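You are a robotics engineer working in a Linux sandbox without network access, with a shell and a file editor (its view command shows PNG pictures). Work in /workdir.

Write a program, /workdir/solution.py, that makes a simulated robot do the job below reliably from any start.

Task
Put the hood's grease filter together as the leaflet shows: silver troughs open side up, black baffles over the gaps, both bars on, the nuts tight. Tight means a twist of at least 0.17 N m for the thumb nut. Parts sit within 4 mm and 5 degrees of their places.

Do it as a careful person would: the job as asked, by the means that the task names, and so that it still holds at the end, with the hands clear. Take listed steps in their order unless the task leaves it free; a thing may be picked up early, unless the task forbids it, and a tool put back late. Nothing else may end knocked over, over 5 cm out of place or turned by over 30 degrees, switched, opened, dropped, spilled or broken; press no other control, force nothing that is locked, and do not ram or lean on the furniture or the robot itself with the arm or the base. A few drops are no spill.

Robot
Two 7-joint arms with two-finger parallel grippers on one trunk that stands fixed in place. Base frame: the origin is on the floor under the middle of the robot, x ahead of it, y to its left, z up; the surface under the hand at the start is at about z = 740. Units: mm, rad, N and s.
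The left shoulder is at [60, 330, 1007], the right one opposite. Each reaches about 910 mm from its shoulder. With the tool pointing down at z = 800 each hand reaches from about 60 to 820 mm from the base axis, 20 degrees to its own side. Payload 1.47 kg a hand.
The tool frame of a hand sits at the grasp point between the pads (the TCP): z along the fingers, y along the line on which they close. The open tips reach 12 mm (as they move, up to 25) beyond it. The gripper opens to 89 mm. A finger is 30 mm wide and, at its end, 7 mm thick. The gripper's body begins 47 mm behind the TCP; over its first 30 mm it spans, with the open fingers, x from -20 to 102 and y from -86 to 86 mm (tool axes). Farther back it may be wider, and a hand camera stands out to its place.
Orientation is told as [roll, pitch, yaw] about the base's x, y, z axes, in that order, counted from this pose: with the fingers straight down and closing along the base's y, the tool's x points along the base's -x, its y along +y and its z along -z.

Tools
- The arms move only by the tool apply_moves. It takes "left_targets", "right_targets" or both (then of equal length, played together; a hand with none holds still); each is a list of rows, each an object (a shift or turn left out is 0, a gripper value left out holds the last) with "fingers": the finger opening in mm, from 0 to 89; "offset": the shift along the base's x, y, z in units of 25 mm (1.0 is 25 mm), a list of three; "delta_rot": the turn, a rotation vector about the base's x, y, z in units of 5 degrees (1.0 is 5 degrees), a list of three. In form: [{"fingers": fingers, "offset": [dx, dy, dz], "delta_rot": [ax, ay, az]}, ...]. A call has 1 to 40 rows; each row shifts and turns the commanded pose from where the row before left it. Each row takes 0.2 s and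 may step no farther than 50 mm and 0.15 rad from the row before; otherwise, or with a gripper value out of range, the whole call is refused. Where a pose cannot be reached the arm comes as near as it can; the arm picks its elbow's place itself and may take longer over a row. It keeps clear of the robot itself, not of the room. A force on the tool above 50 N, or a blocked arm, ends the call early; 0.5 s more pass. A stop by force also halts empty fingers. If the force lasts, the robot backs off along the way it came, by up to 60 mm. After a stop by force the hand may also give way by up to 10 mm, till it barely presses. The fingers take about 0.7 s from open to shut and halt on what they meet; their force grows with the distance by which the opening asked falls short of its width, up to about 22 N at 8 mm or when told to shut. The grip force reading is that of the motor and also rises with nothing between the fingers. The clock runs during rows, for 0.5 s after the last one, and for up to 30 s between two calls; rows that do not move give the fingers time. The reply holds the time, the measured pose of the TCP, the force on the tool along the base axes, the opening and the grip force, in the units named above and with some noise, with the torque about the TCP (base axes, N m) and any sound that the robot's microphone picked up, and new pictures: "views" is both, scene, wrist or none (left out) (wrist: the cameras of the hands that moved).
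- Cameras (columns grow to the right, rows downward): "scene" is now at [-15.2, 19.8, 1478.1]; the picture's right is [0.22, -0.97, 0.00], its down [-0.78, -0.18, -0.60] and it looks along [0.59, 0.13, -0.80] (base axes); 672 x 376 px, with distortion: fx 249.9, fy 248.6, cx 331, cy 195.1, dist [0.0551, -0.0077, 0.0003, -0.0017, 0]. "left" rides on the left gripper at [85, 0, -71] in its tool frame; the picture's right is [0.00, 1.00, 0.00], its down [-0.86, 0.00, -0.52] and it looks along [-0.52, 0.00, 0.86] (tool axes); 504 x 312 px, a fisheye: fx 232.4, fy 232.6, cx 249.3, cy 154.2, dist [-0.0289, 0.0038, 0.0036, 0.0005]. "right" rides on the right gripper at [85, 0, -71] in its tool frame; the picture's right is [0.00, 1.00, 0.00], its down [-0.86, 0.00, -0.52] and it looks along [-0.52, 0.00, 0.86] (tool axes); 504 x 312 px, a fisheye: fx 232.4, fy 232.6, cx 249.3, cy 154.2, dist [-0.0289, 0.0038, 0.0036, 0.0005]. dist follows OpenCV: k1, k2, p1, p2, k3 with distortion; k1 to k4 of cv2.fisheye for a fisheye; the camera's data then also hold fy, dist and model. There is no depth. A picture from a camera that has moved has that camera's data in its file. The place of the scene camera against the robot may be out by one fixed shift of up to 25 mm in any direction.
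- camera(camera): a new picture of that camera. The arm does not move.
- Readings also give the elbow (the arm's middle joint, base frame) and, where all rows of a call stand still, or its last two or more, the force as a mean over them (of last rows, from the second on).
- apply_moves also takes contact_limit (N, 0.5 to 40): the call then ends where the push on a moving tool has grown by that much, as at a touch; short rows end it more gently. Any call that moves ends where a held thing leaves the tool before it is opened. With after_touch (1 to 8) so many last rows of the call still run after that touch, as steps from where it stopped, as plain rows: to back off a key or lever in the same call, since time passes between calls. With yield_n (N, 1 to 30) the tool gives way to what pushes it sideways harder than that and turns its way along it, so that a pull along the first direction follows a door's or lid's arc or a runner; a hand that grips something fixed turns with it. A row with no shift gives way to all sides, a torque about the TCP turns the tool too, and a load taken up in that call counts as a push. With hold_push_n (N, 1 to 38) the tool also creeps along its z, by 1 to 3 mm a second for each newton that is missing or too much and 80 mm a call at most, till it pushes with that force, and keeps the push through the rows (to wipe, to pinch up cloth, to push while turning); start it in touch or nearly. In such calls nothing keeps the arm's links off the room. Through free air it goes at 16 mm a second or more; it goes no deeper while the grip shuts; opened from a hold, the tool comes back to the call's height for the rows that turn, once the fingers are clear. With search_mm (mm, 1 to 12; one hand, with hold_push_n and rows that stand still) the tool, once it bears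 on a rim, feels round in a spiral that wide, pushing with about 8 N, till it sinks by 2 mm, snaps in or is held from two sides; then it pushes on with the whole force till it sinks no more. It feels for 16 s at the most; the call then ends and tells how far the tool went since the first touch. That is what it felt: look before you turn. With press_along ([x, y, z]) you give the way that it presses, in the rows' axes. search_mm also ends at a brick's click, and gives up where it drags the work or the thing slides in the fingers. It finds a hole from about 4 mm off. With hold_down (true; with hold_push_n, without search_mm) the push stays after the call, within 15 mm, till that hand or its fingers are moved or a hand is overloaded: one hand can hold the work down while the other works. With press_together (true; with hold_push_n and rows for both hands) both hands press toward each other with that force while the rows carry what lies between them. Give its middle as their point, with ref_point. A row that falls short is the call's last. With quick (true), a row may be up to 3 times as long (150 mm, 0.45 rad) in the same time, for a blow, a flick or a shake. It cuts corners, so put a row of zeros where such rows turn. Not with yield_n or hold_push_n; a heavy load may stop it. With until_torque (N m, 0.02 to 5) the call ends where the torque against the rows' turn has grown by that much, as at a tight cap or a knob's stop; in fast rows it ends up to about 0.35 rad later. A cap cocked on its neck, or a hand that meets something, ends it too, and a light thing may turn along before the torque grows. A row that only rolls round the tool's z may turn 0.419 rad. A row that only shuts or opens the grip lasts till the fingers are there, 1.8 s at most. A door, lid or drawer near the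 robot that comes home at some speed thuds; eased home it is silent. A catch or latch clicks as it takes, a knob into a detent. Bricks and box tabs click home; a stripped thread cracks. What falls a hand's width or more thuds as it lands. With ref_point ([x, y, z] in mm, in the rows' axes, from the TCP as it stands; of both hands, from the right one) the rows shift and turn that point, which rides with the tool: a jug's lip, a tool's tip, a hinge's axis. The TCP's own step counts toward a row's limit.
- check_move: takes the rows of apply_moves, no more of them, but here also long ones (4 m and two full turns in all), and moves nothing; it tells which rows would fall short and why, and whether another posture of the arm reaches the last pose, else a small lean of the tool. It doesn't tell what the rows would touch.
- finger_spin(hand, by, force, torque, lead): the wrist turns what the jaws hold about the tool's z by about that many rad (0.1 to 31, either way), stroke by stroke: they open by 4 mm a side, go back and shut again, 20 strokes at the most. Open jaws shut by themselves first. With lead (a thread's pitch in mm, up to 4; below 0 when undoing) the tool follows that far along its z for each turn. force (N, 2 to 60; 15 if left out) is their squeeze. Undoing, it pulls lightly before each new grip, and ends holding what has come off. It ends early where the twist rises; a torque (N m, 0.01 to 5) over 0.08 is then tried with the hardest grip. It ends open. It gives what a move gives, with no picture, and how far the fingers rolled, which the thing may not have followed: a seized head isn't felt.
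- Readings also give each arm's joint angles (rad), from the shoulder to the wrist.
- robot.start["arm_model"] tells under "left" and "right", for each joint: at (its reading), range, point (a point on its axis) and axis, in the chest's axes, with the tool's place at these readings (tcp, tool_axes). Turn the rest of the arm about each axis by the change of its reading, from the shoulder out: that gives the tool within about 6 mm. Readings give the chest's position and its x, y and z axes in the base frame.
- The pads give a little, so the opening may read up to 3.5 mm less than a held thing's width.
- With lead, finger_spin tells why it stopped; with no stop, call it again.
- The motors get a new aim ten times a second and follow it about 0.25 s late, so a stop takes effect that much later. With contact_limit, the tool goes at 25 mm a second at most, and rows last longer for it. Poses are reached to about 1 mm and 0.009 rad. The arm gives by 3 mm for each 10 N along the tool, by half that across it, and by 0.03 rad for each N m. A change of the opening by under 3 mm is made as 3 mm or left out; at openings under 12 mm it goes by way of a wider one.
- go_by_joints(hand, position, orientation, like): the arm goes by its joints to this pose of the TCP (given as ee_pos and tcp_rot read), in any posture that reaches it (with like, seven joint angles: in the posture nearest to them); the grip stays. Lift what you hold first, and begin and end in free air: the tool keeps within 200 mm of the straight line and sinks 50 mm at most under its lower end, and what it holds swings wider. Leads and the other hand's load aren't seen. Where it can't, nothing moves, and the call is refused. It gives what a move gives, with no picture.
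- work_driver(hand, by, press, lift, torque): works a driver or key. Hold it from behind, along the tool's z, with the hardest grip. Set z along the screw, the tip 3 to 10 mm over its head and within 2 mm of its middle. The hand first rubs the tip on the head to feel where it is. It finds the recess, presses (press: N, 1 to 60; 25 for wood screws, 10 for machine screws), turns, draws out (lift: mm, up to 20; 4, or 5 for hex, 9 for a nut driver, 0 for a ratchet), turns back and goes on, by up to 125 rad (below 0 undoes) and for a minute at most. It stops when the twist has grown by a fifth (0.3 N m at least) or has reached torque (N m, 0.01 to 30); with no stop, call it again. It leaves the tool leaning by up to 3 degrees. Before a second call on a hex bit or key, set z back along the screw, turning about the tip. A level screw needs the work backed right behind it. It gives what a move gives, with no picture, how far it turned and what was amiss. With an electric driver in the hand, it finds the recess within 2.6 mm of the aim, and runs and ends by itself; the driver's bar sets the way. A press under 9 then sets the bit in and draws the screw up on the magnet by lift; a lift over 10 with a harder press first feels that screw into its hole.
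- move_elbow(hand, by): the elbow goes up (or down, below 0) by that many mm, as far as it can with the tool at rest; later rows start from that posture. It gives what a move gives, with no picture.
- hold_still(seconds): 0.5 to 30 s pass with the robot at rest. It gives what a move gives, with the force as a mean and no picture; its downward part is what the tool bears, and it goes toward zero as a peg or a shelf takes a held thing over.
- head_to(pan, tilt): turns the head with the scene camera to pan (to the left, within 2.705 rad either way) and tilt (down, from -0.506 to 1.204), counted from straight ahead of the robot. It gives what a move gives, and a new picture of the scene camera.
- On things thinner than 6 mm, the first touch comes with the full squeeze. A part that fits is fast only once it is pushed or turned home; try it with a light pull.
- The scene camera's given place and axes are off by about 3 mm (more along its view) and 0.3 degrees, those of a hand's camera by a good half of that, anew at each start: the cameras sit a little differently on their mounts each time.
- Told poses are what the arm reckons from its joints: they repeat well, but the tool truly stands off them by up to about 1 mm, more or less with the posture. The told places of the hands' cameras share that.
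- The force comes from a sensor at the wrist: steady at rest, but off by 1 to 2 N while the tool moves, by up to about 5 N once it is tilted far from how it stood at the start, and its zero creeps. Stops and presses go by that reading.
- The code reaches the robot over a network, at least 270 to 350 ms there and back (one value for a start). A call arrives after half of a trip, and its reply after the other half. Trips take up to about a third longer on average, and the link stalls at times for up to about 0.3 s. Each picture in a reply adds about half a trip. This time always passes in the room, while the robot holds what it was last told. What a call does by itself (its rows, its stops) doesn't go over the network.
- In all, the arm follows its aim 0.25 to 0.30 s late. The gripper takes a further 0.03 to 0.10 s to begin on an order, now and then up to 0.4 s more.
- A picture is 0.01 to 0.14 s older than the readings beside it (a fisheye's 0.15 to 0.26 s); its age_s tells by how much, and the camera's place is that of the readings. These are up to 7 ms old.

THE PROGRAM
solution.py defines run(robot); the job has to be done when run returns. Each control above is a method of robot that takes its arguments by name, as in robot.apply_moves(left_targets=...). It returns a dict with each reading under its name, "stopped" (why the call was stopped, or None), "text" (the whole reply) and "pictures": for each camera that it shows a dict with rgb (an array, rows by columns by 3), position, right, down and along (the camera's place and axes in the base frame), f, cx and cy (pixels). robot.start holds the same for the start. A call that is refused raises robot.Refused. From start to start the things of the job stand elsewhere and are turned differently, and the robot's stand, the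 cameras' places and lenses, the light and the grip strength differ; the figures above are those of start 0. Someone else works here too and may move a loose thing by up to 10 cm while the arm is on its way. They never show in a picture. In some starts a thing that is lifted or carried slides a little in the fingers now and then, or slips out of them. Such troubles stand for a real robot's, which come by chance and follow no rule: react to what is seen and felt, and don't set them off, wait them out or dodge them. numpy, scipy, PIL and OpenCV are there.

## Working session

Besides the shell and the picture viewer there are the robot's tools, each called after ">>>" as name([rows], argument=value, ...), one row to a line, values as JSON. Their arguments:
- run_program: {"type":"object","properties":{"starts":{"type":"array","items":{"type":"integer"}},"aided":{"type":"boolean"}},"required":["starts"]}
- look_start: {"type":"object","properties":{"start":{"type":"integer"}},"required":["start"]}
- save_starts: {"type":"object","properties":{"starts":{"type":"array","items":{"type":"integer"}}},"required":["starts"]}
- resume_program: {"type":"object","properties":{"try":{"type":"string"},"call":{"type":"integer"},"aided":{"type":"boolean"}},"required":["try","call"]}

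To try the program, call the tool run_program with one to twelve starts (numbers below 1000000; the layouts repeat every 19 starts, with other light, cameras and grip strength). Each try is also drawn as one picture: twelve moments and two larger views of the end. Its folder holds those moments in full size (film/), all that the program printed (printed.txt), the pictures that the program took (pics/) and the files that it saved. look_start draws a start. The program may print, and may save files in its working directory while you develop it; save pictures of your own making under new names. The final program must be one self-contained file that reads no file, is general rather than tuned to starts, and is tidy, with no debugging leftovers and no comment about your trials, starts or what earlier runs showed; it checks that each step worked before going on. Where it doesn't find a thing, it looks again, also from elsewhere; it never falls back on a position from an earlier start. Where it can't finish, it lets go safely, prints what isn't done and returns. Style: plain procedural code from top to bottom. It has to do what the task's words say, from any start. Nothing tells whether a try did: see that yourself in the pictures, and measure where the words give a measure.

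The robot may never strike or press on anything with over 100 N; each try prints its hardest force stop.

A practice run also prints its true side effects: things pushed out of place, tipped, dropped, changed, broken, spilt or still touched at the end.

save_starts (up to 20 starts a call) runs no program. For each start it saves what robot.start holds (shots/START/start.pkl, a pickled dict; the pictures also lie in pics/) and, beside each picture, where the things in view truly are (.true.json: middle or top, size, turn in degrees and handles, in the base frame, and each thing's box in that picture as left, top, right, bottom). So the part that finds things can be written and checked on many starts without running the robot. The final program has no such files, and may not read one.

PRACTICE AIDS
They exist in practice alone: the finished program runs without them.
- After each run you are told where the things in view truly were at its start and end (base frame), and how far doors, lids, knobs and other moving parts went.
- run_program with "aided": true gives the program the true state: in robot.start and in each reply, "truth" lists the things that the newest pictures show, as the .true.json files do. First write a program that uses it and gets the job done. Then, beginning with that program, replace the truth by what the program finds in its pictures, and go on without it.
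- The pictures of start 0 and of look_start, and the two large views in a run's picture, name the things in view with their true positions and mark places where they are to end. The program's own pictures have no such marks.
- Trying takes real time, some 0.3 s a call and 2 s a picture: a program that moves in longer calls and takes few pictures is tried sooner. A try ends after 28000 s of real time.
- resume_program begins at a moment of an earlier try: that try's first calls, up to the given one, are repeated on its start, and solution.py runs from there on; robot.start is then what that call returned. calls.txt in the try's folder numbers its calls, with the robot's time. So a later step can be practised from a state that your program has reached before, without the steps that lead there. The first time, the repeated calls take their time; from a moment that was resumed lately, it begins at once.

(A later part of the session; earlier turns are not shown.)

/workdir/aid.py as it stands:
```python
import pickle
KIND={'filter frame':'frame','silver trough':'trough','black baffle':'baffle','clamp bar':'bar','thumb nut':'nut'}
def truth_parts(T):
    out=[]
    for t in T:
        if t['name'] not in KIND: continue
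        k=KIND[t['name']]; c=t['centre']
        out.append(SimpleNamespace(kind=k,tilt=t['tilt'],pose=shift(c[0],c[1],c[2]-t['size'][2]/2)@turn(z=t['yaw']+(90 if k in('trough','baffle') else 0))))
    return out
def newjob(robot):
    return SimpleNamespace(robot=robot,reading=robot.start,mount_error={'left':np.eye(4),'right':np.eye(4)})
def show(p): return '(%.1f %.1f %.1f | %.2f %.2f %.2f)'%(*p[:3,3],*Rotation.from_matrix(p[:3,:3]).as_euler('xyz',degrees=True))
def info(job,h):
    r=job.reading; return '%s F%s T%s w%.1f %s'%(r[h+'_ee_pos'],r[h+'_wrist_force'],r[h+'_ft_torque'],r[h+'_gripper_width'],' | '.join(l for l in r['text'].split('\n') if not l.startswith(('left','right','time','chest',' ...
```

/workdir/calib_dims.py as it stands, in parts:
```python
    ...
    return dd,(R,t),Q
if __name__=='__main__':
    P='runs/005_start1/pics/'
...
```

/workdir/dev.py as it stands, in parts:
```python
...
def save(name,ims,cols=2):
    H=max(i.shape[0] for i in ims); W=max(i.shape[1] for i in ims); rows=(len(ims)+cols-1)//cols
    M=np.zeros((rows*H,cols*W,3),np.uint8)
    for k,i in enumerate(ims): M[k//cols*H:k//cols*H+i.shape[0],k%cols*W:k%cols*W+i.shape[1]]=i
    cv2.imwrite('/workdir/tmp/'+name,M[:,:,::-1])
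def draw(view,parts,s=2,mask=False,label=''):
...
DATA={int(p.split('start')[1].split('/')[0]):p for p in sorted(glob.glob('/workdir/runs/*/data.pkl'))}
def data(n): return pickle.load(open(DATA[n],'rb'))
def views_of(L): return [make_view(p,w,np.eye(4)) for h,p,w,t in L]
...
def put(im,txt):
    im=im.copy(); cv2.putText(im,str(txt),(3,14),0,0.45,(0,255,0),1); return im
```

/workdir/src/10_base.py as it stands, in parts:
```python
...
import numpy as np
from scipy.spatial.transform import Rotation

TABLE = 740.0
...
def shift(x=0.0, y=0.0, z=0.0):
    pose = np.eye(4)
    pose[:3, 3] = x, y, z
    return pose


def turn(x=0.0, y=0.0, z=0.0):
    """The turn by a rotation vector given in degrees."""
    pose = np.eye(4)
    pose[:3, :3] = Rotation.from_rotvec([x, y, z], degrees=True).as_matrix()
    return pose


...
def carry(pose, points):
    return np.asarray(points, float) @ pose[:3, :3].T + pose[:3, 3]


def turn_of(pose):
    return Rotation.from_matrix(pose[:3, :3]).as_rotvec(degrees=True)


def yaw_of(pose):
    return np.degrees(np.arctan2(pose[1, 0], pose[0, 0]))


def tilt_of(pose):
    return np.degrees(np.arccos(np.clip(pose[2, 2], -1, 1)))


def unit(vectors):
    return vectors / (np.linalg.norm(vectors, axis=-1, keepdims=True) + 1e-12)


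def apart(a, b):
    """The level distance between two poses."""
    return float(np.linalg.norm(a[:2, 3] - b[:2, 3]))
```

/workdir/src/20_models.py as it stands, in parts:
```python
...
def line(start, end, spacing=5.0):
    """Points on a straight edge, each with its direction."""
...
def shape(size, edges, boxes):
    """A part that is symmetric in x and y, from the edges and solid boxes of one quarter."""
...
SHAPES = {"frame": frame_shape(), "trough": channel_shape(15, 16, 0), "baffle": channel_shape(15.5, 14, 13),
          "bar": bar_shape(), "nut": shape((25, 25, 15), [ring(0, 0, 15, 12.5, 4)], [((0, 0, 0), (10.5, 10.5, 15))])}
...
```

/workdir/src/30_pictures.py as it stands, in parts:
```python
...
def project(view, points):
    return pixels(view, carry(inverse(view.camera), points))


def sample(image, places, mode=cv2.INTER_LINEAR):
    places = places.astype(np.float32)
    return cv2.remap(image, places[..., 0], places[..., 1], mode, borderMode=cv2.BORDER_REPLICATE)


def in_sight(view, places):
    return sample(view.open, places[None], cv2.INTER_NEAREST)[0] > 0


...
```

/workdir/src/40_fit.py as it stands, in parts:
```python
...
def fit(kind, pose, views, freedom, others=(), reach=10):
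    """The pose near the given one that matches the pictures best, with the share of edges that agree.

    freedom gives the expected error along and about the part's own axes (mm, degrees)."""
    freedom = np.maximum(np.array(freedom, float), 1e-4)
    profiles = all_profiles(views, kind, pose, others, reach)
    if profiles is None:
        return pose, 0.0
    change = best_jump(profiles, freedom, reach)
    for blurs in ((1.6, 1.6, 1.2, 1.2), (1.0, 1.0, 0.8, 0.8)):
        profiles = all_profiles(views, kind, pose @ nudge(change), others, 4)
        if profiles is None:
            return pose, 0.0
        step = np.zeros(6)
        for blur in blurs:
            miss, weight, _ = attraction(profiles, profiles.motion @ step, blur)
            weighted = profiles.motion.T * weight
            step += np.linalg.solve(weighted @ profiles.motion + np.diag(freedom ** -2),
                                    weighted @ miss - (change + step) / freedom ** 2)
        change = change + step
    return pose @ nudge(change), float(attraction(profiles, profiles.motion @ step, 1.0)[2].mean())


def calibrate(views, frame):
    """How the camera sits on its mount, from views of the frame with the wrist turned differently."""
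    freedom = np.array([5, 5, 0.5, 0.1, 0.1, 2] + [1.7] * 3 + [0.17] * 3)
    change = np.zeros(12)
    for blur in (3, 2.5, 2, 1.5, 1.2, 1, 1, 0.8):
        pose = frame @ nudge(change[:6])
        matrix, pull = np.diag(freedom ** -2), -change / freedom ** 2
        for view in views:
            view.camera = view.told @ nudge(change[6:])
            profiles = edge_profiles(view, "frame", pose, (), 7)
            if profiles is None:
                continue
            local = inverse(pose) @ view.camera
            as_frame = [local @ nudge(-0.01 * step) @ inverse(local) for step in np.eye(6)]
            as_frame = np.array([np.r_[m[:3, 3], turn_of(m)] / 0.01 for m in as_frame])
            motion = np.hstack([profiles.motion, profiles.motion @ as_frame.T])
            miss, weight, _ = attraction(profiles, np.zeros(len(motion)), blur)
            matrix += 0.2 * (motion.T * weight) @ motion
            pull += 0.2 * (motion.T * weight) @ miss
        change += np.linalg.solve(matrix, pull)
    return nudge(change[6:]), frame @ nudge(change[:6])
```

View /workdir/tmp/m.png

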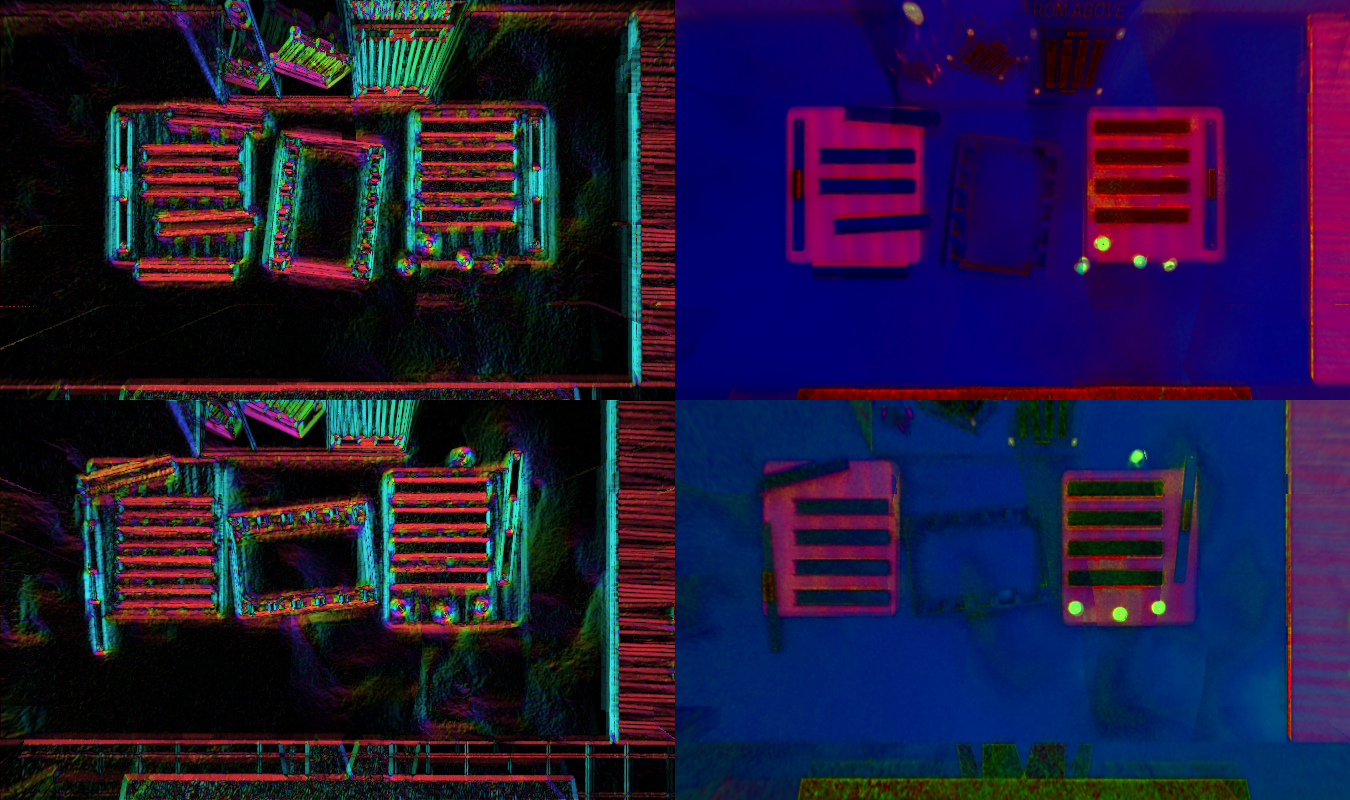

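```bash
cd /workdir && cat > src/50_search.py <<'EOF'
# ---------------------------------------------------------------- searching pictures for the parts

CELL = 2.0


def grid_of(x_range, y_range):
    return np.dstack(np.meshgrid(np.arange(*x_range, CELL), np.arange(*y_range, CELL), indexing="ij"))


def overhead(views, grid, z):
    """The views laid onto a level plane: colour, and edges as complex numbers of twice their direction."""
    points = np.dstack([grid, np.full(grid.shape[:2], z)])
    edges, colour, total = 0, 0, 1e-6
    for view in views:
        places, distance = project(view, points), np.linalg.norm(points - view.camera[:3, 3], axis=2)
        weight = sample(view.open, places, cv2.INTER_NEAREST) * (250 * (view.camera[2, 3] - z) / distance ** 2) ** 2
        image = sample(view.log, places)
        along = cv2.Sobel(image, -1, 1, 0, scale=0.25) - 1j * cv2.Sobel(image, -1, 0, 1, scale=0.25)
        edges = edges + weight * (along ** 2).mean(2) / ((abs(along) ** 2).mean(2) + 0.06 ** 2)
        colour, total = colour + weight[..., None] * image, total + weight
    red, green, blue = np.moveaxis(colour / total[..., None], 2, 0)
    return SimpleNamespace(grid=grid, z=z, edges=edges / (total + 0.03), seen=total > 0.03,
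                           wood=red - green, brass=green - blue - 1.6 * (red - green))


def peaks(merit, spacing, least, count):
    """The cells of the best local maxima."""
    merit = merit.astype(np.float32)
    cells = np.argwhere((merit >= cv2.dilate(merit, np.ones((spacing, spacing), np.uint8))) & (merit > least))
    return sorted(map(tuple, cells), key=lambda cell: -merit[cell])[:count]


def sweep(maps, kind, height, count):
    """The poses at which the part's edges of this height lie best on the edges of the maps."""
    edges = SHAPES[kind].edges
    edges = edges[(np.abs(edges[:, 2] - height) < 1.5) & (edges[:, 5] == 0)]
    rows, columns = maps[0].edges.shape
    size = [fft.next_fast_len(n + 90) for n in (rows, columns)]
    spectra = [fft.fft2(cv2.GaussianBlur(m.edges.real, (0, 0), 0.7) + 1j * cv2.GaussianBlur(m.edges.imag, (0, 0), 0.7),
                        size).astype(np.complex64) for m in maps]
    best, choice = np.zeros((rows, columns)), np.zeros((rows, columns, 2))
    for yaw in np.arange(0, 180, 2.0):
        spin = np.exp(1j * np.radians(yaw))
        points = (edges[:, 0] + 1j * edges[:, 1]) * spin / CELL
        stencil = np.zeros(size, np.complex64)
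        np.add.at(stencil, (np.round(points.real).astype(int), np.round(points.imag).astype(int)),
                  ((edges[:, 3] + 1j * edges[:, 4]) * spin) ** 2 / len(edges))
        stencil = fft.fft2(stencil).conj()
        for level, spectrum in zip(maps, spectra):
            merit = fft.ifft2(spectrum * stencil).real[:rows, :columns]
            choice[merit > best] = yaw, level.z - height
            best = np.maximum(best, merit)
    return [(best[cell], shift(*maps[0].grid[cell], choice[cell][1]) @ turn(z=choice[cell][0]))
            for cell in peaks(best, 9, 0.15, count)]


def colours(views, pose, points):
    """The logarithms of red, green and blue at points of a part, for each view that is near and shows them."""
    points = carry(pose, points)
    found = []
    for view in sorted(views, key=lambda view: apart(view.camera, pose)):
        places = project(view, points)
        shown = in_sight(view, places)
        if shown.mean() > 0.4 and (len(found) < 2 or apart(view.camera, pose) < 250):
            found.append(np.where(shown[:, None], sample(view.log, places[None])[0], np.nan))
    return found
EOF
sed -i 's/^from scipy.spatial.transform import Rotation/from scipy import fft\nfrom scipy.spatial.transform import Rotation/' src/10_base.py
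cat > an11.py <<'EOF'
exec(open('dev.py').read())
import time
def match(parts,pose,kinds):
    for p in parts:
        if p.kind in kinds and apart(p.pose,pose)<9 and abs((yaw_of(p.pose)-yaw_of(pose)+90)%180-90)<5: return p
grid=grid_of((250,1000),(-650,700))
for n in DATA:
    D=data(n); V=views_of(D['survey']); parts=truth_parts(D['truth']); t=time.time()
    M=[overhead(V,grid,z) for z in (745,754,763)]
    s='%d '%n
    for kind,maps,hgt,kinds,cnt in (('frame',M[2:],23,['frame'],3),('baffle',M[1:],14,['trough','baffle'],60),('bar',M[:2],5,['bar'],30)):
        C=sweep(maps,kind,hgt,cnt); hits=[(k,c[0],match(parts,c[1],kinds)) for k,c in enumerate(C)]
        first={}
        for k,sc,p in hits:
            if p is not None: first.setdefault(id(p),(k,sc))
        s+=' | %s %d: '%(kind,len(first))+' '.join('%d(%.2f)'%x for x in list(first.values())[-3:])+' F%.2f'%max([sc for k,sc,p in hits if p is None]+[0])
    print(s,'%.1fs'%(time.time()-t))
EOF
python3 an11.py
```

```text
0  | frame 1: 0(0.49) F0.30 | baffle 9: 6(0.66) 7(0.63) 16(0.53) F0.60 | bar 2: 0(0.69) 1(0.59) F0.50 2.4s
1  | frame 1: 0(0.57) F0.28 | baffle 9: 6(0.69) 7(0.66) 8(0.63) F0.61 | bar 2: 0(0.68) 1(0.68) F0.49 2.5s
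10  | frame 1: 0(0.53) F0.30 | baffle 9: 6(0.65) 7(0.64) 8(0.60) F0.58 | bar 2: 0(0.64) 1(0.59) F0.50 2.3s
11  | frame 1: 0(0.54) F0.30 | baffle 9: 6(0.72) 7(0.69) 8(0.67) F0.62 | bar 2: 0(0.67) 1(0.67) F0.50 2.3s
13  | frame 1: 0(0.50) F0.32 | baffle 8: 6(0.66) 7(0.64) 9(0.59) F0.68 | bar 2: 0(0.65) 1(0.61) F0.50 2.3s
14  | frame 1: 0(0.44) F0.30 | baffle 9: 6(0.65) 7(0.63) 8(0.60) F0.60 | bar 2: 0(0.70) 1(0.66) F0.49 2.3s
17  | frame 1: 0(0.54) F0.32 | baffle 9: 6(0.64) 7(0.62) 8(0.60) F0.59 | bar 2: 0(0.62) 1(0.61) F0.46 2.3s
18  | frame 1: 0(0.49) F0.31 | baffle 9: 6(0.71) 7(0.71) 8(0.64) F0.60 | bar 2: 0(0.68) 1(0.67) F0.51 2.4s
3  | frame 1: 0(0.51) F0.30 | baffle 9: 6(0.61) 9(0.59) 19(0.51) F0.61 | bar 2: 0(0.66) 1(0.58) F0.46 2.3s
4  | frame 1: 0(0.43) F0.28 | baffle 9: 6(0.67) 9(0.60) 25(0.51) F0.62 | bar 2: 0(0.71) 1(0.59) F0.49 2.3s
8  | frame 1: 0(0.50) F0.28 | baffle 9: 6(0.67) 8(0.61) 21(0.55) F0.64 | bar 2: 0(0.67) 1(0.65) F0.49 2.3s
9  | frame 1: 0(0.52) F0.33 | baffle 9: 6(0.68) 7(0.68) 8(0.67) F0.61 | bar 2: 0(0.64) 1(0.62) F0.48 2.3s
```

```bash
cd /workdir && cat > an11.py <<'EOF'
exec(open('dev.py').read())
import time,warnings; warnings.simplefilter('ignore')
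def match(parts,pose,kinds,tol=6):
    for p in parts:
        if p.kind in kinds and apart(p.pose,pose)<tol and abs((yaw_of(p.pose)-yaw_of(pose)+90)%180-90)<3: return p
grid=grid_of((250,1000),(-650,700)); R=[]
for n in DATA:
    D=data(n); V=views_of(D['survey']); parts=truth_parts(D['truth']); t=time.time()
    for h in (0,1):
        px=np.vstack([v.log[v.open>0][::20] for v in V[5*h:5*h+5]]); px=px[px[:,0]>np.median(px[:,0])]; u=px[:,0]-px[:,1]
        g=px[u<np.percentile(u,50)]; w=np.median(g-g[:,1:2],0)
        for v in V[5*h:5*h+5]: v.log=v.log-w
    M=[overhead(V,grid,z) for z in (745,754,763)]
    for sc,pose in sweep(M[1:],'baffle',14,40):
        near=sorted(V,key=lambda v:apart(v.camera,pose))[:4]
        F={k:fit(k,pose,near,(5,2,4,6,1.5,1)) for k in ('trough','baffle')}
        k=max(F,key=lambda k:F[k][1]); p=F[k][0]
        zin=14 if k=='baffle' else 7
        C=colours(near,p,np.vstack([line((-85,y,zin),(85,y,zin))[:,:3] for y in(-5,5)]+[line((-85,y,0),(85,y,0))[:,:3] for y in(-30,30)]+[line((x,-15,0),(x,15,0))[:,:3] for x in(-112,112)]))
        if not C: continue
        C=np.array(C); wood=np.nanmedian(np.nanpercentile(C[:,:68,0]-C[:,:68,1],75,axis=1)); dark=np.nanmedian(np.nanmedian(C[:,:68,0],axis=1)-np.nanpercentile(C[:,68:,0],70,axis=1))
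        m=match(parts,p,['trough','baffle'])
        R.append((n,m.kind if m else 'none',sc,F['trough'][1],F['baffle'][1],wood,dark,p,m))
    print(n,len({id(r[-1]) for r in R if r[0]==n and r[-1]}),'%.1f'%(time.time()-t),end='; ')
pickle.dump(R,open('tmp/R.pkl','wb'))
print()
for k in ('trough','baffle','none'):
    A=np.array([r[2:7] for r in R if r[1]==k]); A=np.c_[A,A[:,1]-A[:,2]]; print(k,len(A)); print(np.nanpercentile(A,[0,5,50,95,100],axis=0).round(2))
EOF
python3 an11.py
```

```text
0 9 2.7; 1 9 2.8; 10 9 2.9; 11 9 2.9; 13 9 2.8; 14 9 2.6; 17 9 2.5; 18 9 2.5; 3 9 2.6; 4 8 2.5; 8 9 2.6; 9 9 2.5; 
trough 59
[[ 0.51  0.58  0.55 -0.03 -0.57 -0.11]
 [ 0.58  0.59  0.59 -0.01 -0.39 -0.07]
 [ 0.66  0.73  0.71  0.02 -0.17  0.02]
 [ 0.74  0.81  0.81  0.05  0.04  0.07]
 [ 0.75  0.83  0.82  0.11  0.06  0.14]]
baffle 48
[[ 0.66  0.55  0.69  0.   -1.01 -0.25]
 [ 0.68  0.62  0.78  0.01 -0.99 -0.23]
 [ 0.75  0.67  0.85  0.02 -0.86 -0.18]
 [ 0.8   0.71  0.9   0.03 -0.67 -0.11]
 [ 0.82  0.72  0.91  0.04 -0.64 -0.09]]
none 373
[[ 0.44  0.42  0.42 -0.02 -1.01 -0.15]
 [ 0.45  0.49  0.52  0.01 -0.91 -0.11]
 [ 0.52  0.6   0.63  0.1  -0.13 -0.02]
 [ 0.59  0.7   0.72  0.25  0.66  0.04]
 [ 0.64  0.76  0.8   0.26  0.86  0.1 ]]
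```

```bash
cd /workdir && python3 - <<'EOF'
s=open('src/50_search.py').read()
s=s[:s.index('def colours(')]
s+='''def nearest(views, pose, count):
    return sorted(views, key=lambda view: apart(view.camera, pose))[:count]


def colours(views, pose, points):
    """The logarithms of red, green and blue at those points of a part that the views show."""
    found = []
    for view in views:
        places = project(view, carry(pose, points))
        found.append(sample(view.log, places[None])[0][in_sight(view, places)])
    return np.vstack(found)


def finish(views, kind, pose):
    """How far a long part's surface looks like wood, and how bright it is against its surroundings."""
    length, width, height = SHAPES[kind].size / 2
    top = {"trough": 7, "baffle": 14, "bar": 5}[kind]
    start = 40 if kind == "bar" else 0
    inside = colours(views, pose, np.vstack([line((a * start, 5 * b, top), (a * (length - 18), 5 * b, top))[:, :3]
                                             for a, b in SIGNS]))
    around = colours(views, pose, np.vstack([line((0, b * (width + 15), 0), (a * length, b * (width + 15), 0))[:, :3]
                                             for a, b in SIGNS]))
    if min(len(inside), len(around)) < 10:
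        return 1.0, 0.0
    return np.percentile(inside[:, 0] - inside[:, 1], 75), np.median(inside[:, 0]) - np.percentile(around[:, 0], 70)


def footprint(part, margin=0.0):
    """The outline of a part from above."""
    length, width, height = SHAPES[part.kind].size
    corners = carry(part.pose, [(a * (length / 2 + margin), b * (width / 2 + margin), z)
                                for a, b in SIGNS for z in (0, height)])
    return cv2.convexHull(corners[:, :2].astype(np.float32))


def overlap(a, b, margin=0.0):
    return cv2.intersectConvexConvex(footprint(a, margin), footprint(b))[0] > 0


def identify(views, pose, freedom, others=()):
    """The trough or baffle near this pose: the black one shows its back and the silver one its inside."""
    fits = {kind: fit(kind, pose, views, freedom, others) for kind in ("trough", "baffle")}
    form = max(fits, key=lambda kind: fits[kind][1])
    wood, brightness = finish(views, form, fits[form][0])
    kind = "trough" if brightness + 2 * (fits["trough"][1] - fits["baffle"][1]) > -0.7 else "baffle"
    return SimpleNamespace(kind=kind, pose=fits[kind][0], score=fits[kind][1] * (wood < 0.12))


def long_parts(views, maps):
    """Everything in the maps that may be a trough, a baffle or a bar."""
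    found = []
    for merit, pose in sweep(maps[1:], "baffle", 14, 50):
        part = identify(nearest(views, pose, 4), pose, (5, 2, 4, 6, 1.5, 1))
        part.score += merit - 0.6
        found.append(part)
    for merit, pose in sweep(maps[:2], "bar", 5, 10):
        near = nearest(views, pose, 4)
        pose, score = fit("bar", pose, near, (5, 2, 4, 2, 1, 1))
        found.append(SimpleNamespace(kind="bar", pose=pose, score=(score + merit - 0.6) * (finish(near, "bar", pose)[0] < 0.12)))
    return found
'''
open('src/50_search.py','w').write(s)
EOF
cat >> dev.py <<'EOF'
def match(parts,pose,kinds,tol=6):
    for p in parts:
        if p.kind in kinds and apart(p.pose,pose)<tol and (p.kind=='nut' or abs((yaw_of(p.pose)-yaw_of(pose)+90)%180-90)<3): return p
def balanced(D):
    V=views_of(D['survey']); W=[]
    for h in (0,1):
        px=np.vstack([v.log[v.open>0][::20] for v in V[5*h:5*h+5]]); px=px[px[:,0]>np.median(px[:,0])]; u=px[:,0]-px[:,1]
        g=px[u<np.percentile(u,50)]; w=np.median(g-g[:,1:2],0); W.append(w)
        for v in V[5*h:5*h+5]: v.log=v.log-w
    return V,W
EOF
cat > an11.py <<'EOF'
exec(open('dev.py').read())
grid=grid_of((250,1000),(-650,700))
for n in DATA:
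    D=data(n); V,W=balanced(D); parts=truth_parts(D['truth'])
    M=[overhead(V,grid,z) for z in (745,754,763)]
    pose=sweep(M[2:],'frame',23,1)[0][1]; pose,sf=fit('frame',pose,nearest(V,pose,4),(3,3,.5,.1,.1,1)); kept=[SimpleNamespace(kind='frame',pose=pose)]
    for p in sorted(long_parts(V,M),key=lambda p:-p.score):
        if p.score>0.3 and not any(overlap(p,q,-2) for q in kept): kept.append(p)
    s='%2d f%.2f %d'%(n,sf,match(parts,pose,['frame'],3) is not None)
    for k in ('trough','baffle','bar'):
        L=[p for p in kept if p.kind==k]; T=[p for p in L if match(parts,p.pose,[k])]; F=[p for p in L if not match(parts,p.pose,[k])]
        s+=' | %s %d min %.2f'%(k,len(T),min(p.score for p in T))+''.join(' F%.2f(%d,%d)'%(p.score,*p.pose[:2,3]) for p in F[:2])
    b=cv2.blur(M[1].brass+M[2].brass,(7,7))/2*M[1].seen; s+=' | '+' '.join('%.2f%s'%(b[c],'' if match(parts,shift(*grid[c]),['nut'],8) else '(%d,%d)'%tuple(grid[c])) for c in peaks(b,11,0.05,7)[2:])
    print(s.replace('0.','.'))
EOF
python3 an11.py
```

```text
 0 f.60 1 | trough 5 min .52 F.45(631,-62) | baffle 4 min .85 | bar 2 min .75 | .30 .25 .08(368,-510) .07(346,-506) .06(392,-650)
 1 f.70 1 | trough 5 min .72 F.48(904,-88) | baffle 4 min .96 | bar 2 min .91 | .88(540,690) .32 .27 .27 .25
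10 f.71 1 | trough 5 min .72 | baffle 4 min .92 | bar 2 min .85 | .29 .25 .17(976,218) .07(582,-356)
11 f.67 1 | trough 5 min .69 | baffle 4 min .98 | bar 2 min .84 | .26 .26 .18(980,220) .05(978,698) .05(998,506)
13 f.67 1 | trough 5 min .74 F.50(660,149) | baffle 4 min .91 | bar 2 min .86 | .31 .21 .17(984,222)
14 f.65 1 | trough 5 min .76 F.50(940,-163) F.33(658,-112) | baffle 4 min .97 | bar 2 min .92 | .31 .28 .11(638,-370) .07(388,-506) .07(358,-486)
17 f.73 1 | trough 5 min .68 F.45(962,78) | baffle 4 min .78 | bar 2 min .85 | .31 .31 .29 .28 .06(866,78)
18 f.60 1 | trough 5 min .77 | baffle 4 min .89 | bar 2 min .90 | .30 .30(448,-136) .17(978,148)
 3 f.62 1 | trough 4 min .49 F.67(607,371) | baffle 4 min .88 | bar 2 min .68 | .34 .33 .08(374,-502) .08(424,-494) .07(448,-650)
 4 f.64 0 | trough 4 min .71 F.50(795,384) | baffle 4 min .94 | bar 2 min .78 | .28 .25(458,-188) .16(972,228) .06(938,-198)
 8 f.68 1 | trough 5 min .62 F.41(906,-44) F.37(905,-160) | baffle 4 min .97 | bar 2 min .88 | .29 .25 .15(980,226)
 9 f.62 1 | trough 5 min .78 | baffle 4 min .98 | bar 2 min .85 | .70(548,662) .69(508,666) .67(480,676) .33 .30(442,-280)
```

```bash
cd /workdir && cat >> dev.py <<'EOF'
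def patch(v,c,r=30,s=3,parts=()):
    u=project(v,np.array(c,float)); im=draw(v,parts,s) if parts else cv2.resize(v.rgb,None,fx=s,fy=s,interpolation=cv2.INTER_CUBIC)
    return cv2.getRectSubPix(im,(2*r*s,2*r*s),(float(u[0]*s),float(u[1]*s)))
EOF
python3 -c "
exec(open('dev.py').read())
ims=[]
for n in DATA:
    for c,t,L in data(n)['nuts']:
        if t>5 or c[0]>650: ims+=[put(patch(v,c,24,3),'%d t%d'%(n,t)) for v in views_of(L)]
print(len(ims)); save('m.png',ims,9)
"
```

```text
57
```

View /workdir/tmp/m.png

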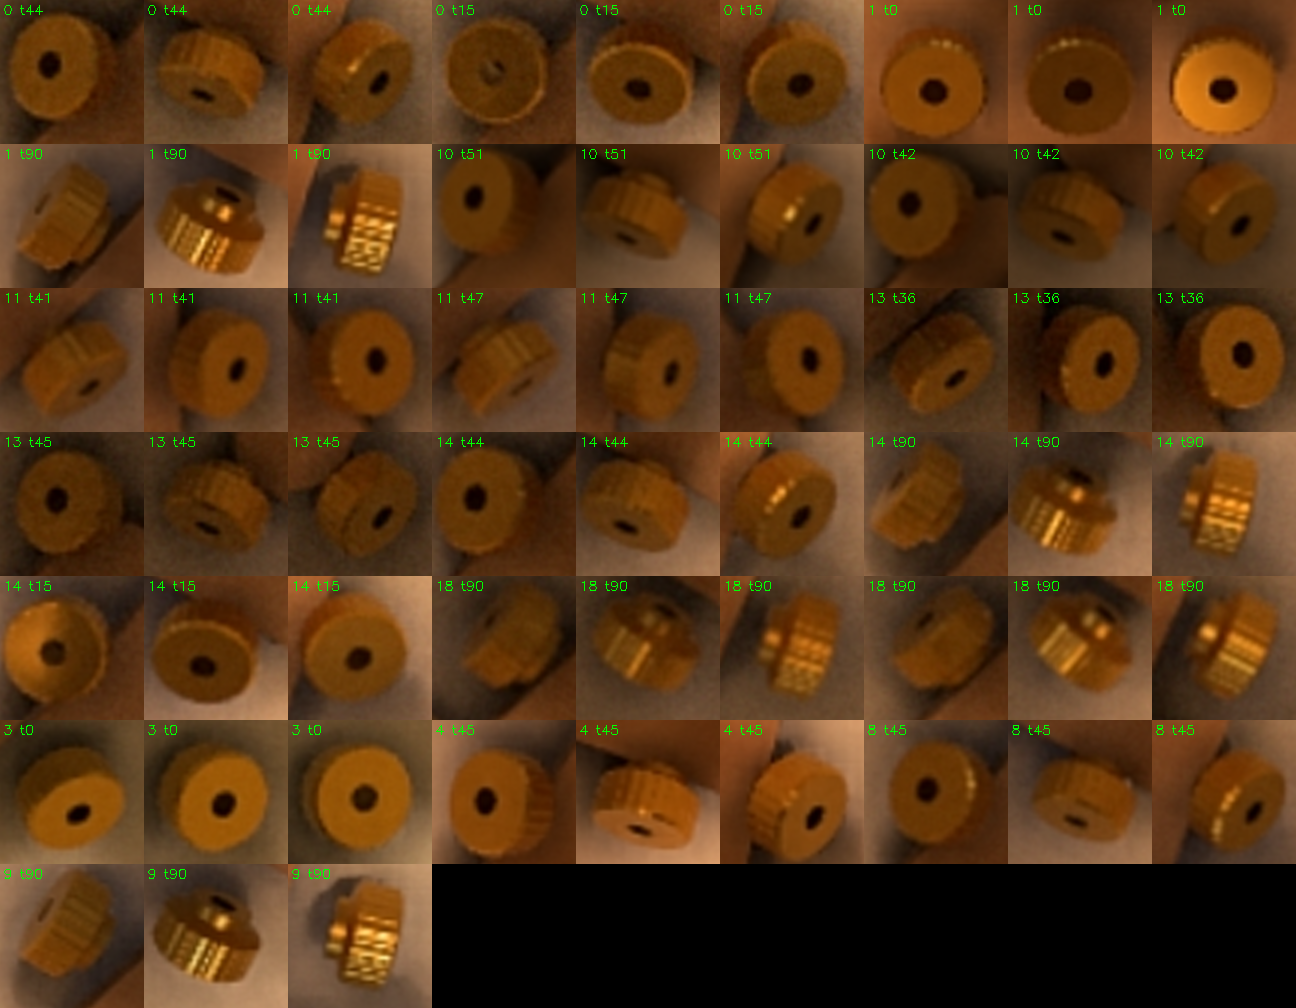

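```bash
cd /workdir && cat > an12.py <<'EOF'
exec(open('dev.py').read())
import time
def brass(log): return log[...,1]-log[...,2]-1.6*(log[...,0]-log[...,1])
def nut_middle(views,guess):
    steps=np.stack(np.meshgrid(*[np.arange(-14,15,1.)]*3,indexing='ij'),-1).reshape(29,-1,3)+guess
    total=0
    for v in views:
        r=v.focal[0]*11.5/np.linalg.norm(v.camera[:3,3]-guess); k=int(r)+1
        disc=(np.hypot(*np.mgrid[-k:k+1,-k:k+1])<r).astype(np.float32)
        total=total+sample(cv2.filter2D(np.clip(brass(v.log)/0.15,0,1)*v.open,-1,disc/disc.sum()),project(v,steps))
    w=np.maximum(total-0.93*total.max(),0)
    return (steps*w[...,None]).sum((0,1))/w.sum(),total.max()/len(views)
def axis_pose(middle,tilt,az): return shift(*middle)@turn(z=az)@turn(y=tilt)@shift(z=-9.3)
HYP=[(t,a) for t,n in ((0,1),(25,6),(48,10),(90,14),(140,6),(180,1)) for a in np.arange(n)*360/n]
if __name__=='__main__':
  ims=[]
  for n in DATA:
    D=data(n); _,W=balanced(D); s='%2d'%n
    for c,t,L in D['nuts']:
        V=views_of(L); t0=time.time()
        for v in V: v.log=v.log-W[1]
        m,cover=nut_middle(V,c+(3,-3,2))
        R=sorted([fit('nut',axis_pose(m,*h),V,(1,1,1,12,12,0),reach=7) for h in HYP],key=lambda r:-r[1])
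        p,sc=fit('nut',R[0][0],V,(1,1,1,4,4,0),reach=5)
        alt=[r for r in R if r[0][:3,2]@p[:3,2]<np.cos(np.radians(25))][0]
        s+=' | t%d %.0f az%.0f e%.1f c%.2f s%.2f/%.2f'%(t,tilt_of(p),np.degrees(np.arctan2(p[1,2],p[0,2])),np.linalg.norm(carry(p,(0,0,7.5))-c),cover,sc,alt[1])
        if abs(tilt_of(p)-t)>5: ims+=[put(patch(v,c,24,3,[('nut',p)]),'%d t%d'%(n,t)) for v in V]
    print(s.replace('0.','.'),'%.1f'%(time.time()-t0))
  if ims: save('m.png',ims,9)
EOF
python3 an12.py
```

```text
 0 | t0 3 az-136 e3.3 c.90 s.73/.66 | t44 42 az180 e2.6 c.86 s.68/.61 | t0 6 az-115 e3.5 c.90 s.69/.67 | t15 18 az170 e3.7 c.88 s.73/.68 0.4
 1 | t0 2 az63 e2.0 c.91 s.79/.72 | t0 5 az171 e2.3 c.92 s.78/.64 | t90 91 az-171 e1.2 c.77 s.71/.63 | t0 5 az174 e2.0 c.92 s.77/.65 0.4
10 | t0 34 az-148 e1.1 c.88 s.54/.52 | t51 100 az159 e5.8 c.75 s.56/.52 | t42 32 az175 e7.3 c.83 s.55/.50 | t0 13 az-138 e3.3 c.88 s.52/.52 0.4
11 | t0 2 az144 e2.8 c.91 s.74/.60 | t41 42 az-0 e2.4 c.84 s.68/.62 | t47 47 az-0 e1.8 c.84 s.68/.63 | t0 3 az-36 e2.7 c.91 s.72/.59 0.4
13 | t0 1 az-42 e1.4 c.89 s.82/.65 | t36 35 az-2 e2.2 c.79 s.82/.70 | t45 47 az176 e1.8 c.87 s.77/.65 | t0 8 az-155 e1.0 c.87 s.76/.66 0.4
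14 | t44 49 az-178 e6.3 c.76 s.66/.57 | t90 93 az-173 e5.4 c.71 s.59/.56 | t0 49 az-58 e5.0 c.84 s.54/.54 | t15 56 az-58 e5.4 c.83 s.56/.56 0.4
17 | t0 5 az-35 e2.8 c.90 s.62/.63 | t0 21 az41 e1.3 c.89 s.65/.62 | t0 2 az-91 e3.2 c.88 s.64/.62 | t0 17 az-100 e3.2 c.88 s.62/.61 0.4
18 | t90 97 az176 e6.3 c.77 s.59/.57 | t0 6 az-104 e5.0 c.92 s.66/.60 | t0 1 az13 e4.9 c.93 s.63/.60 | t90 91 az171 e6.0 c.77 s.63/.59 0.4
 3 | t0 27 az-56 e3.6 c.88 s.57/.57 | t0 12 az-38 e2.9 c.95 s.71/.67 | t0 21 az-157 e6.3 c.90 s.59/.59 | t0 31 az-5 e4.7 c.88 s.57/.56 0.4
 4 | t0 4 az-137 e6.0 c.90 s.78/.60 | t0 3 az-63 e6.1 c.90 s.79/.62 | t0 6 az121 e5.8 c.91 s.76/.63 | t45 49 az-172 e6.2 c.87 s.78/.66 0.4
 8 | t0 7 az-61 e2.1 c.89 s.53/.52 | t0 26 az178 e3.5 c.87 s.53/.53 | t45 50 az179 e2.8 c.80 s.55/.55 | t0 4 az-7 e1.5 c.87 s.60/.58 0.4
 9 | t0 1 az97 e3.4 c.93 s.82/.64 | t90 89 az-173 e4.4 c.79 s.74/.64 | t0 5 az79 e3.4 c.93 s.79/.65 | t0 4 az45 e3.5 c.93 s.81/.65 0.4
```

```bash
cd /workdir && cat > an13.py <<'EOF'
exec(open('dev.py').read())
grid=grid_of((250,1000),(-650,700)); CAL={}
for n in DATA:
    D=data(n); V,W=balanced(D); parts=truth_parts(D['truth']); T=[p for p in parts if p.kind=='frame'][0].pose
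    pose=sweep([overhead(V,grid,763)],'frame',23,1)[0][1]; pose,sf=fit('frame',pose,nearest(V,pose,4),(3,3,.5,.1,.1,1)); s='%2d'%n; CAL[n]=[]
    for h in (0,1):
        C=views_of(D['cal'][3*h:3*h+3]); e,f=calibrate(C,pose); 
        for v in C: v.camera=v.told@e
        sc=[fit('frame',f,[v],(.1,)*6)[1] for v in C]; CAL[n].append(e)
        s+=' | %s %s %s %s'%(e[:3,3].round(1),turn_of(e).round(2),(f[:3,3]-T[:3,3]).round(1),np.round(sc,2))
    print(s.replace('0.','.').replace('  ',' '))
pickle.dump(CAL,open('tmp/CAL.pkl','wb'))
EOF
python3 an13.py
```

```text
 0 | [ 1.2 -1.4 2.5] [.11 .04 .01] [-.7 -.4 -.9] [.66 .72 .73] | [ .8 1. -.7] [ .09 -.13 -.1 ] [ .3 .6 -1.2] [.79 .8 .77]
 1 | [-.5 .5 .4] [-.14 .08 .06] [-.6 .5 . ] [.72 .74 .76] | [ .3 -.9 1.8] [-.06 .09 .05] [.6 . .2] [.84 .83 .77]
10 | [-.4 -1.7 .9] [-.01 -.04 -.01] [-.1 .1 -3.2] [.78 .85 .85] | [ 1.7 1. -.5] [-.06 .02 -.02] [-.6 -.1 -3.4] [.81 .79 .73]
11 | [ .9 -.5 .1] [-.07 .05 .02] [-1.2 .3 .1] [.67 .71 .72] | [ .7 -1.1 1.1] [-.01 -.03 -.03] [-.4 1.2 .2] [.76 .78 .7 ]
13 | [ 1.4 -.8 1.7] [-.13 .02 -.01] [ 1.6 .2 -1.5] [.76 .77 .83] | [-.1 .1 -.6] [-.09 -.02 -.01] [ .3 -.1 -1.7] [.83 .84 .78]
14 | [-.5 -.8 1.1] [ .08 -.04 -.01] [-.8 -2.3 -3.2] [.78 .86 .84] | [ 1.8 -.2 2.4] [ .14 .02 -.01] [-.2 -.3 -3.1] [.62 .69 .72]
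17 | [ . -.1 .2] [ .  -.02 -.02] [-1.4 .  .1] [.8 .84 .86] | [-1.3 1.2 -1.8] [-.15 -.03 -. ] [ .5 .7 -.1] [.79 .82 .8 ]
18 | [-.6 .3 2.5] [-.07 -.07 -.04] [-.9 .6 -1.1] [.77 .86 .82] | [-.1 .9 2.2] [-.1 -.13 -.08] [ .2 .4 -1.1] [.6 .65 .69]
 3 | [-.3 -1.9 -2.4] [-.  -.03 -.01] [-1.8 -.9 -.2] [.63 .72 .72] | [ 2. -.3 -.7] [.1 .05 . ] [-.6 .1 -.2] [.84 .85 .79]
 4 | [-.8 -1.2 -1.7] [ .13 -.02 . ] [-.6 2.2 -.2] [.73 .71 .63] | [-.2 -1.  1.1] [ .22 -.02 -.02] [ .  1.2 -. ] [.7 .8 .78]
 8 | [ 1.2 -1.3 -.7] [.02 .05 . ] [-.9 .2 -.8] [.78 .81 .84] | [-1.5 -.3 -4.3] [-.13 -.06 -.01] [ .7 -.1 -1.1] [.79 .79 .74]
 9 | [ 1.6 -.2 1.4] [-.02 .04 -. ] [-.9 .3 -1.3] [.74 .79 .8 ] | [.2 1.1 3.3] [.01 .04 .02] [-1.1 .5 -1.2] [.82 .86 .8 ]
```

```bash
cd /workdir && python3 - <<'EOF'
s=open('src/40_fit.py').read()
s=s.replace("            weighted = profiles.motion.T * weight\n","            weighted = profiles.motion.T * weight * min(1.0, 60 / len(weight))\n")
s=s.replace("freedom = np.array([5, 5, 0.5, 0.1, 0.1, 2] + [1.7] * 3 + [0.17] * 3)","freedom = np.array([5, 5, 0.1, 0.05, 0.05, 2] + [1.7, 1.7, 2.5] + [0.17] * 3)")
open('src/40_fit.py','w').write(s)
s=open('src/10_base.py').read()
s=s.replace('''def unit(vectors)''','''def level(pose, z=TABLE):
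    return shift(pose[0, 3], pose[1, 3], z) @ turn(z=yaw_of(pose))


def unit(vectors)''')
open('src/10_base.py','w').write(s)
s=open('src/50_search.py').read()
s=s.replace("for level, spectrum in zip(maps, spectra)","for plane, spectrum in zip(maps, spectra)").replace("level.z","plane.z")
open('src/50_search.py','w').write(s)
EOF
sed -i "s/(3,3,.5,.1,.1,1)); s=/(3,3,0,0,0,1)); s=/" an13.py; python3 an13.py; sed -i "s/for v in V: v.log=v.log-W\[1\]/for v in V: v.log=v.log-W[1]; v.camera=v.told@pickle.load(open('tmp\/CAL.pkl','rb'))[n][1]/" an12.py; python3 an12.py
```

```text
 0 | [ .9 -.7 1.8] [.2 .12 .06] [-.6 -.3 . ] [.66 .72 .73] | [ .5 1.5 -1.6] [ .07 -.05 -.05] [ .3 .7 -. ] [.77 .77 .76]
 1 | [-.4 .5 .4] [-.13 .05 .03] [-.6 .4 -. ] [.72 .74 .76] | [ .3 -.9 2. ] [-.04 .07 .04] [ .6 -.1 . ] [.82 .82 .77]
10 | [-.5 -.1 -1.8] [-.02 -.  .01] [-.1 .2 -. ] [.78 .85 .84] | [ 1.6 2.6 -3.4] [-.09 .06 .01] [-.7 -. -. ] [.81 .79 .73]
11 | [ 1. -.5 .2] [-.05 .03 -. ] [-1.2 .3 . ] [.67 .71 .72] | [ .7 -1.  1.4] [ .04 -.04 -.03] [-.4 1.2 . ] [.75 .78 .7 ]
13 | [ 1.4 -.1 .5] [-.14 .03 -.01] [1.6 .2 . ] [.76 .76 .83] | [-.1 1. -2. ] [-.1 -.01 -. ] [ .3 -.1 -. ] [.83 .83 .78]
14 | [-.6 .8 -1.6] [ .06 -.01 .01] [-.8 -2.3 -. ] [.77 .85 .83] | [2.7 1.3 1. ] [ .06 .02 -.03] [-.6 -.3 -. ] [.74 .78 .77]
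17 | [ . -.2 .3] [ .  -.02 -.02] [-1.3 -.  . ] [.79 .83 .86] | [-1.3 1.2 -1.9] [-.16 -.02 -. ] [ .5 .7 -. ] [.78 .81 .8 ]
18 | [-.9 1.1 1.8] [-.04 -.02 -.01] [-1.1 .7 . ] [.77 .87 .82] | [-.3 1.4 1.6] [-.11 -.11 -.07] [ .3 .5 -. ] [.6 .63 .69]
 3 | [-.4 -1.8 -2.6] [-.  -.01 . ] [-1.8 -.8 -. ] [.63 .72 .73] | [ 2. -.3 -.8] [.08 .05 . ] [-.6 .1 -. ] [.83 .84 .78]
 4 | [-.8 -1.2 -2. ] [ .1 -.01 .01] [-.5 2.2 -. ] [.72 .7 .6 ] | [-.2 -1.  1. ] [ .21 -.02 -.02] [. 1.2 . ] [.67 .74 .77]
 8 | [ 1.3 -.8 -1.4] [ .05 .03 -.01] [-1.  .1 -. ] [.78 .81 .84] | [-1.5 .3 -5.1] [-.13 -.05 -. ] [ .6 -.1 -. ] [.78 .77 .73]
 9 | [1.7 .4 .4] [-.03 .04 -.01] [-.9 .3 -. ] [.73 .78 .8 ] | [.2 1.7 2.4] [.01 .03 .02] [-1.1 .5 . ] [.82 .85 .79]
 0 | t0 2 az-134 e1.1 c.91 s.77/.65 | t44 44 az180 e.5 c.87 s.72/.62 | t0 14 az-120 e1.9 c.91 s.71/.67 | t15 23 az-178 e.7 c.89 s.77/.70 0.4
 1 | t0 2 az81 e.9 c.92 s.82/.71 | t0 4 az116 e1.2 c.93 s.85/.66 | t90 91 az-174 e.4 c.76 s.74/.62 | t0 3 az126 e.7 c.92 s.82/.65 0.4
10 | t0 1 az43 e2.1 c.92 s.74/.60 | t51 54 az-179 e1.3 c.82 s.74/.58 | t42 44 az175 e1.0 c.89 s.76/.58 | t0 2 az156 e1.4 c.92 s.74/.62 0.4
11 | t0 2 az-166 e1.2 c.92 s.76/.60 | t41 44 az1 e2.8 c.84 s.67/.60 | t47 47 az1 e1.7 c.84 s.69/.63 | t0 4 az-117 e1.6 c.91 s.76/.63 0.4
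13 | t0 0 az-62 e1.6 c.89 s.82/.65 | t36 35 az-1 e.6 c.80 s.82/.69 | t45 46 az177 e.9 c.87 s.77/.64 | t0 4 az-146 e2.1 c.87 s.76/.64 0.4
14 | t44 45 az177 e1.0 c.86 s.79/.63 | t90 91 az-174 e.5 c.75 s.69/.65 | t0 0 az35 e.5 c.92 s.80/.64 | t15 19 az-161 e.7 c.91 s.78/.65 0.4
17 | t0 2 az-166 e1.1 c.91 s.79/.65 | t0 17 az-8 e3.2 c.90 s.74/.70 | t0 1 az-82 e1.2 c.90 s.78/.64 | t0 3 az4 e1.5 c.90 s.78/.64 0.4
18 | t90 98 az179 e2.6 c.77 s.63/.58 | t0 3 az-38 e.8 c.93 s.75/.63 | t0 3 az65 e1.1 c.93 s.72/.60 | t90 92 az168 e1.7 c.77 s.64/.60 0.4
 3 | t0 2 az88 e.8 c.92 s.79/.64 | t0 6 az-30 e1.5 c.95 s.82/.69 | t0 3 az45 e1.0 c.92 s.78/.62 | t0 4 az54 e1.6 c.92 s.79/.63 0.4
 4 | t0 3 az-172 e3.2 c.90 s.74/.60 | t0 1 az-23 e3.1 c.90 s.77/.62 | t0 12 az175 e3.1 c.91 s.75/.62 | t45 49 az-172 e2.7 c.86 s.79/.60 0.4
 8 | t0 9 az179 e1.6 c.93 s.73/.61 | t0 1 az135 e1.4 c.92 s.75/.64 | t45 48 az178 e2.0 c.86 s.77/.59 | t0 2 az82 e.8 c.92 s.77/.63 0.4
 9 | t0 1 az53 e1.7 c.93 s.79/.64 | t90 90 az-173 e1.1 c.78 s.73/.63 | t0 3 az125 e1.7 c.93 s.77/.65 | t0 4 az49 e1.8 c.93 s.79/.65 0.4
```

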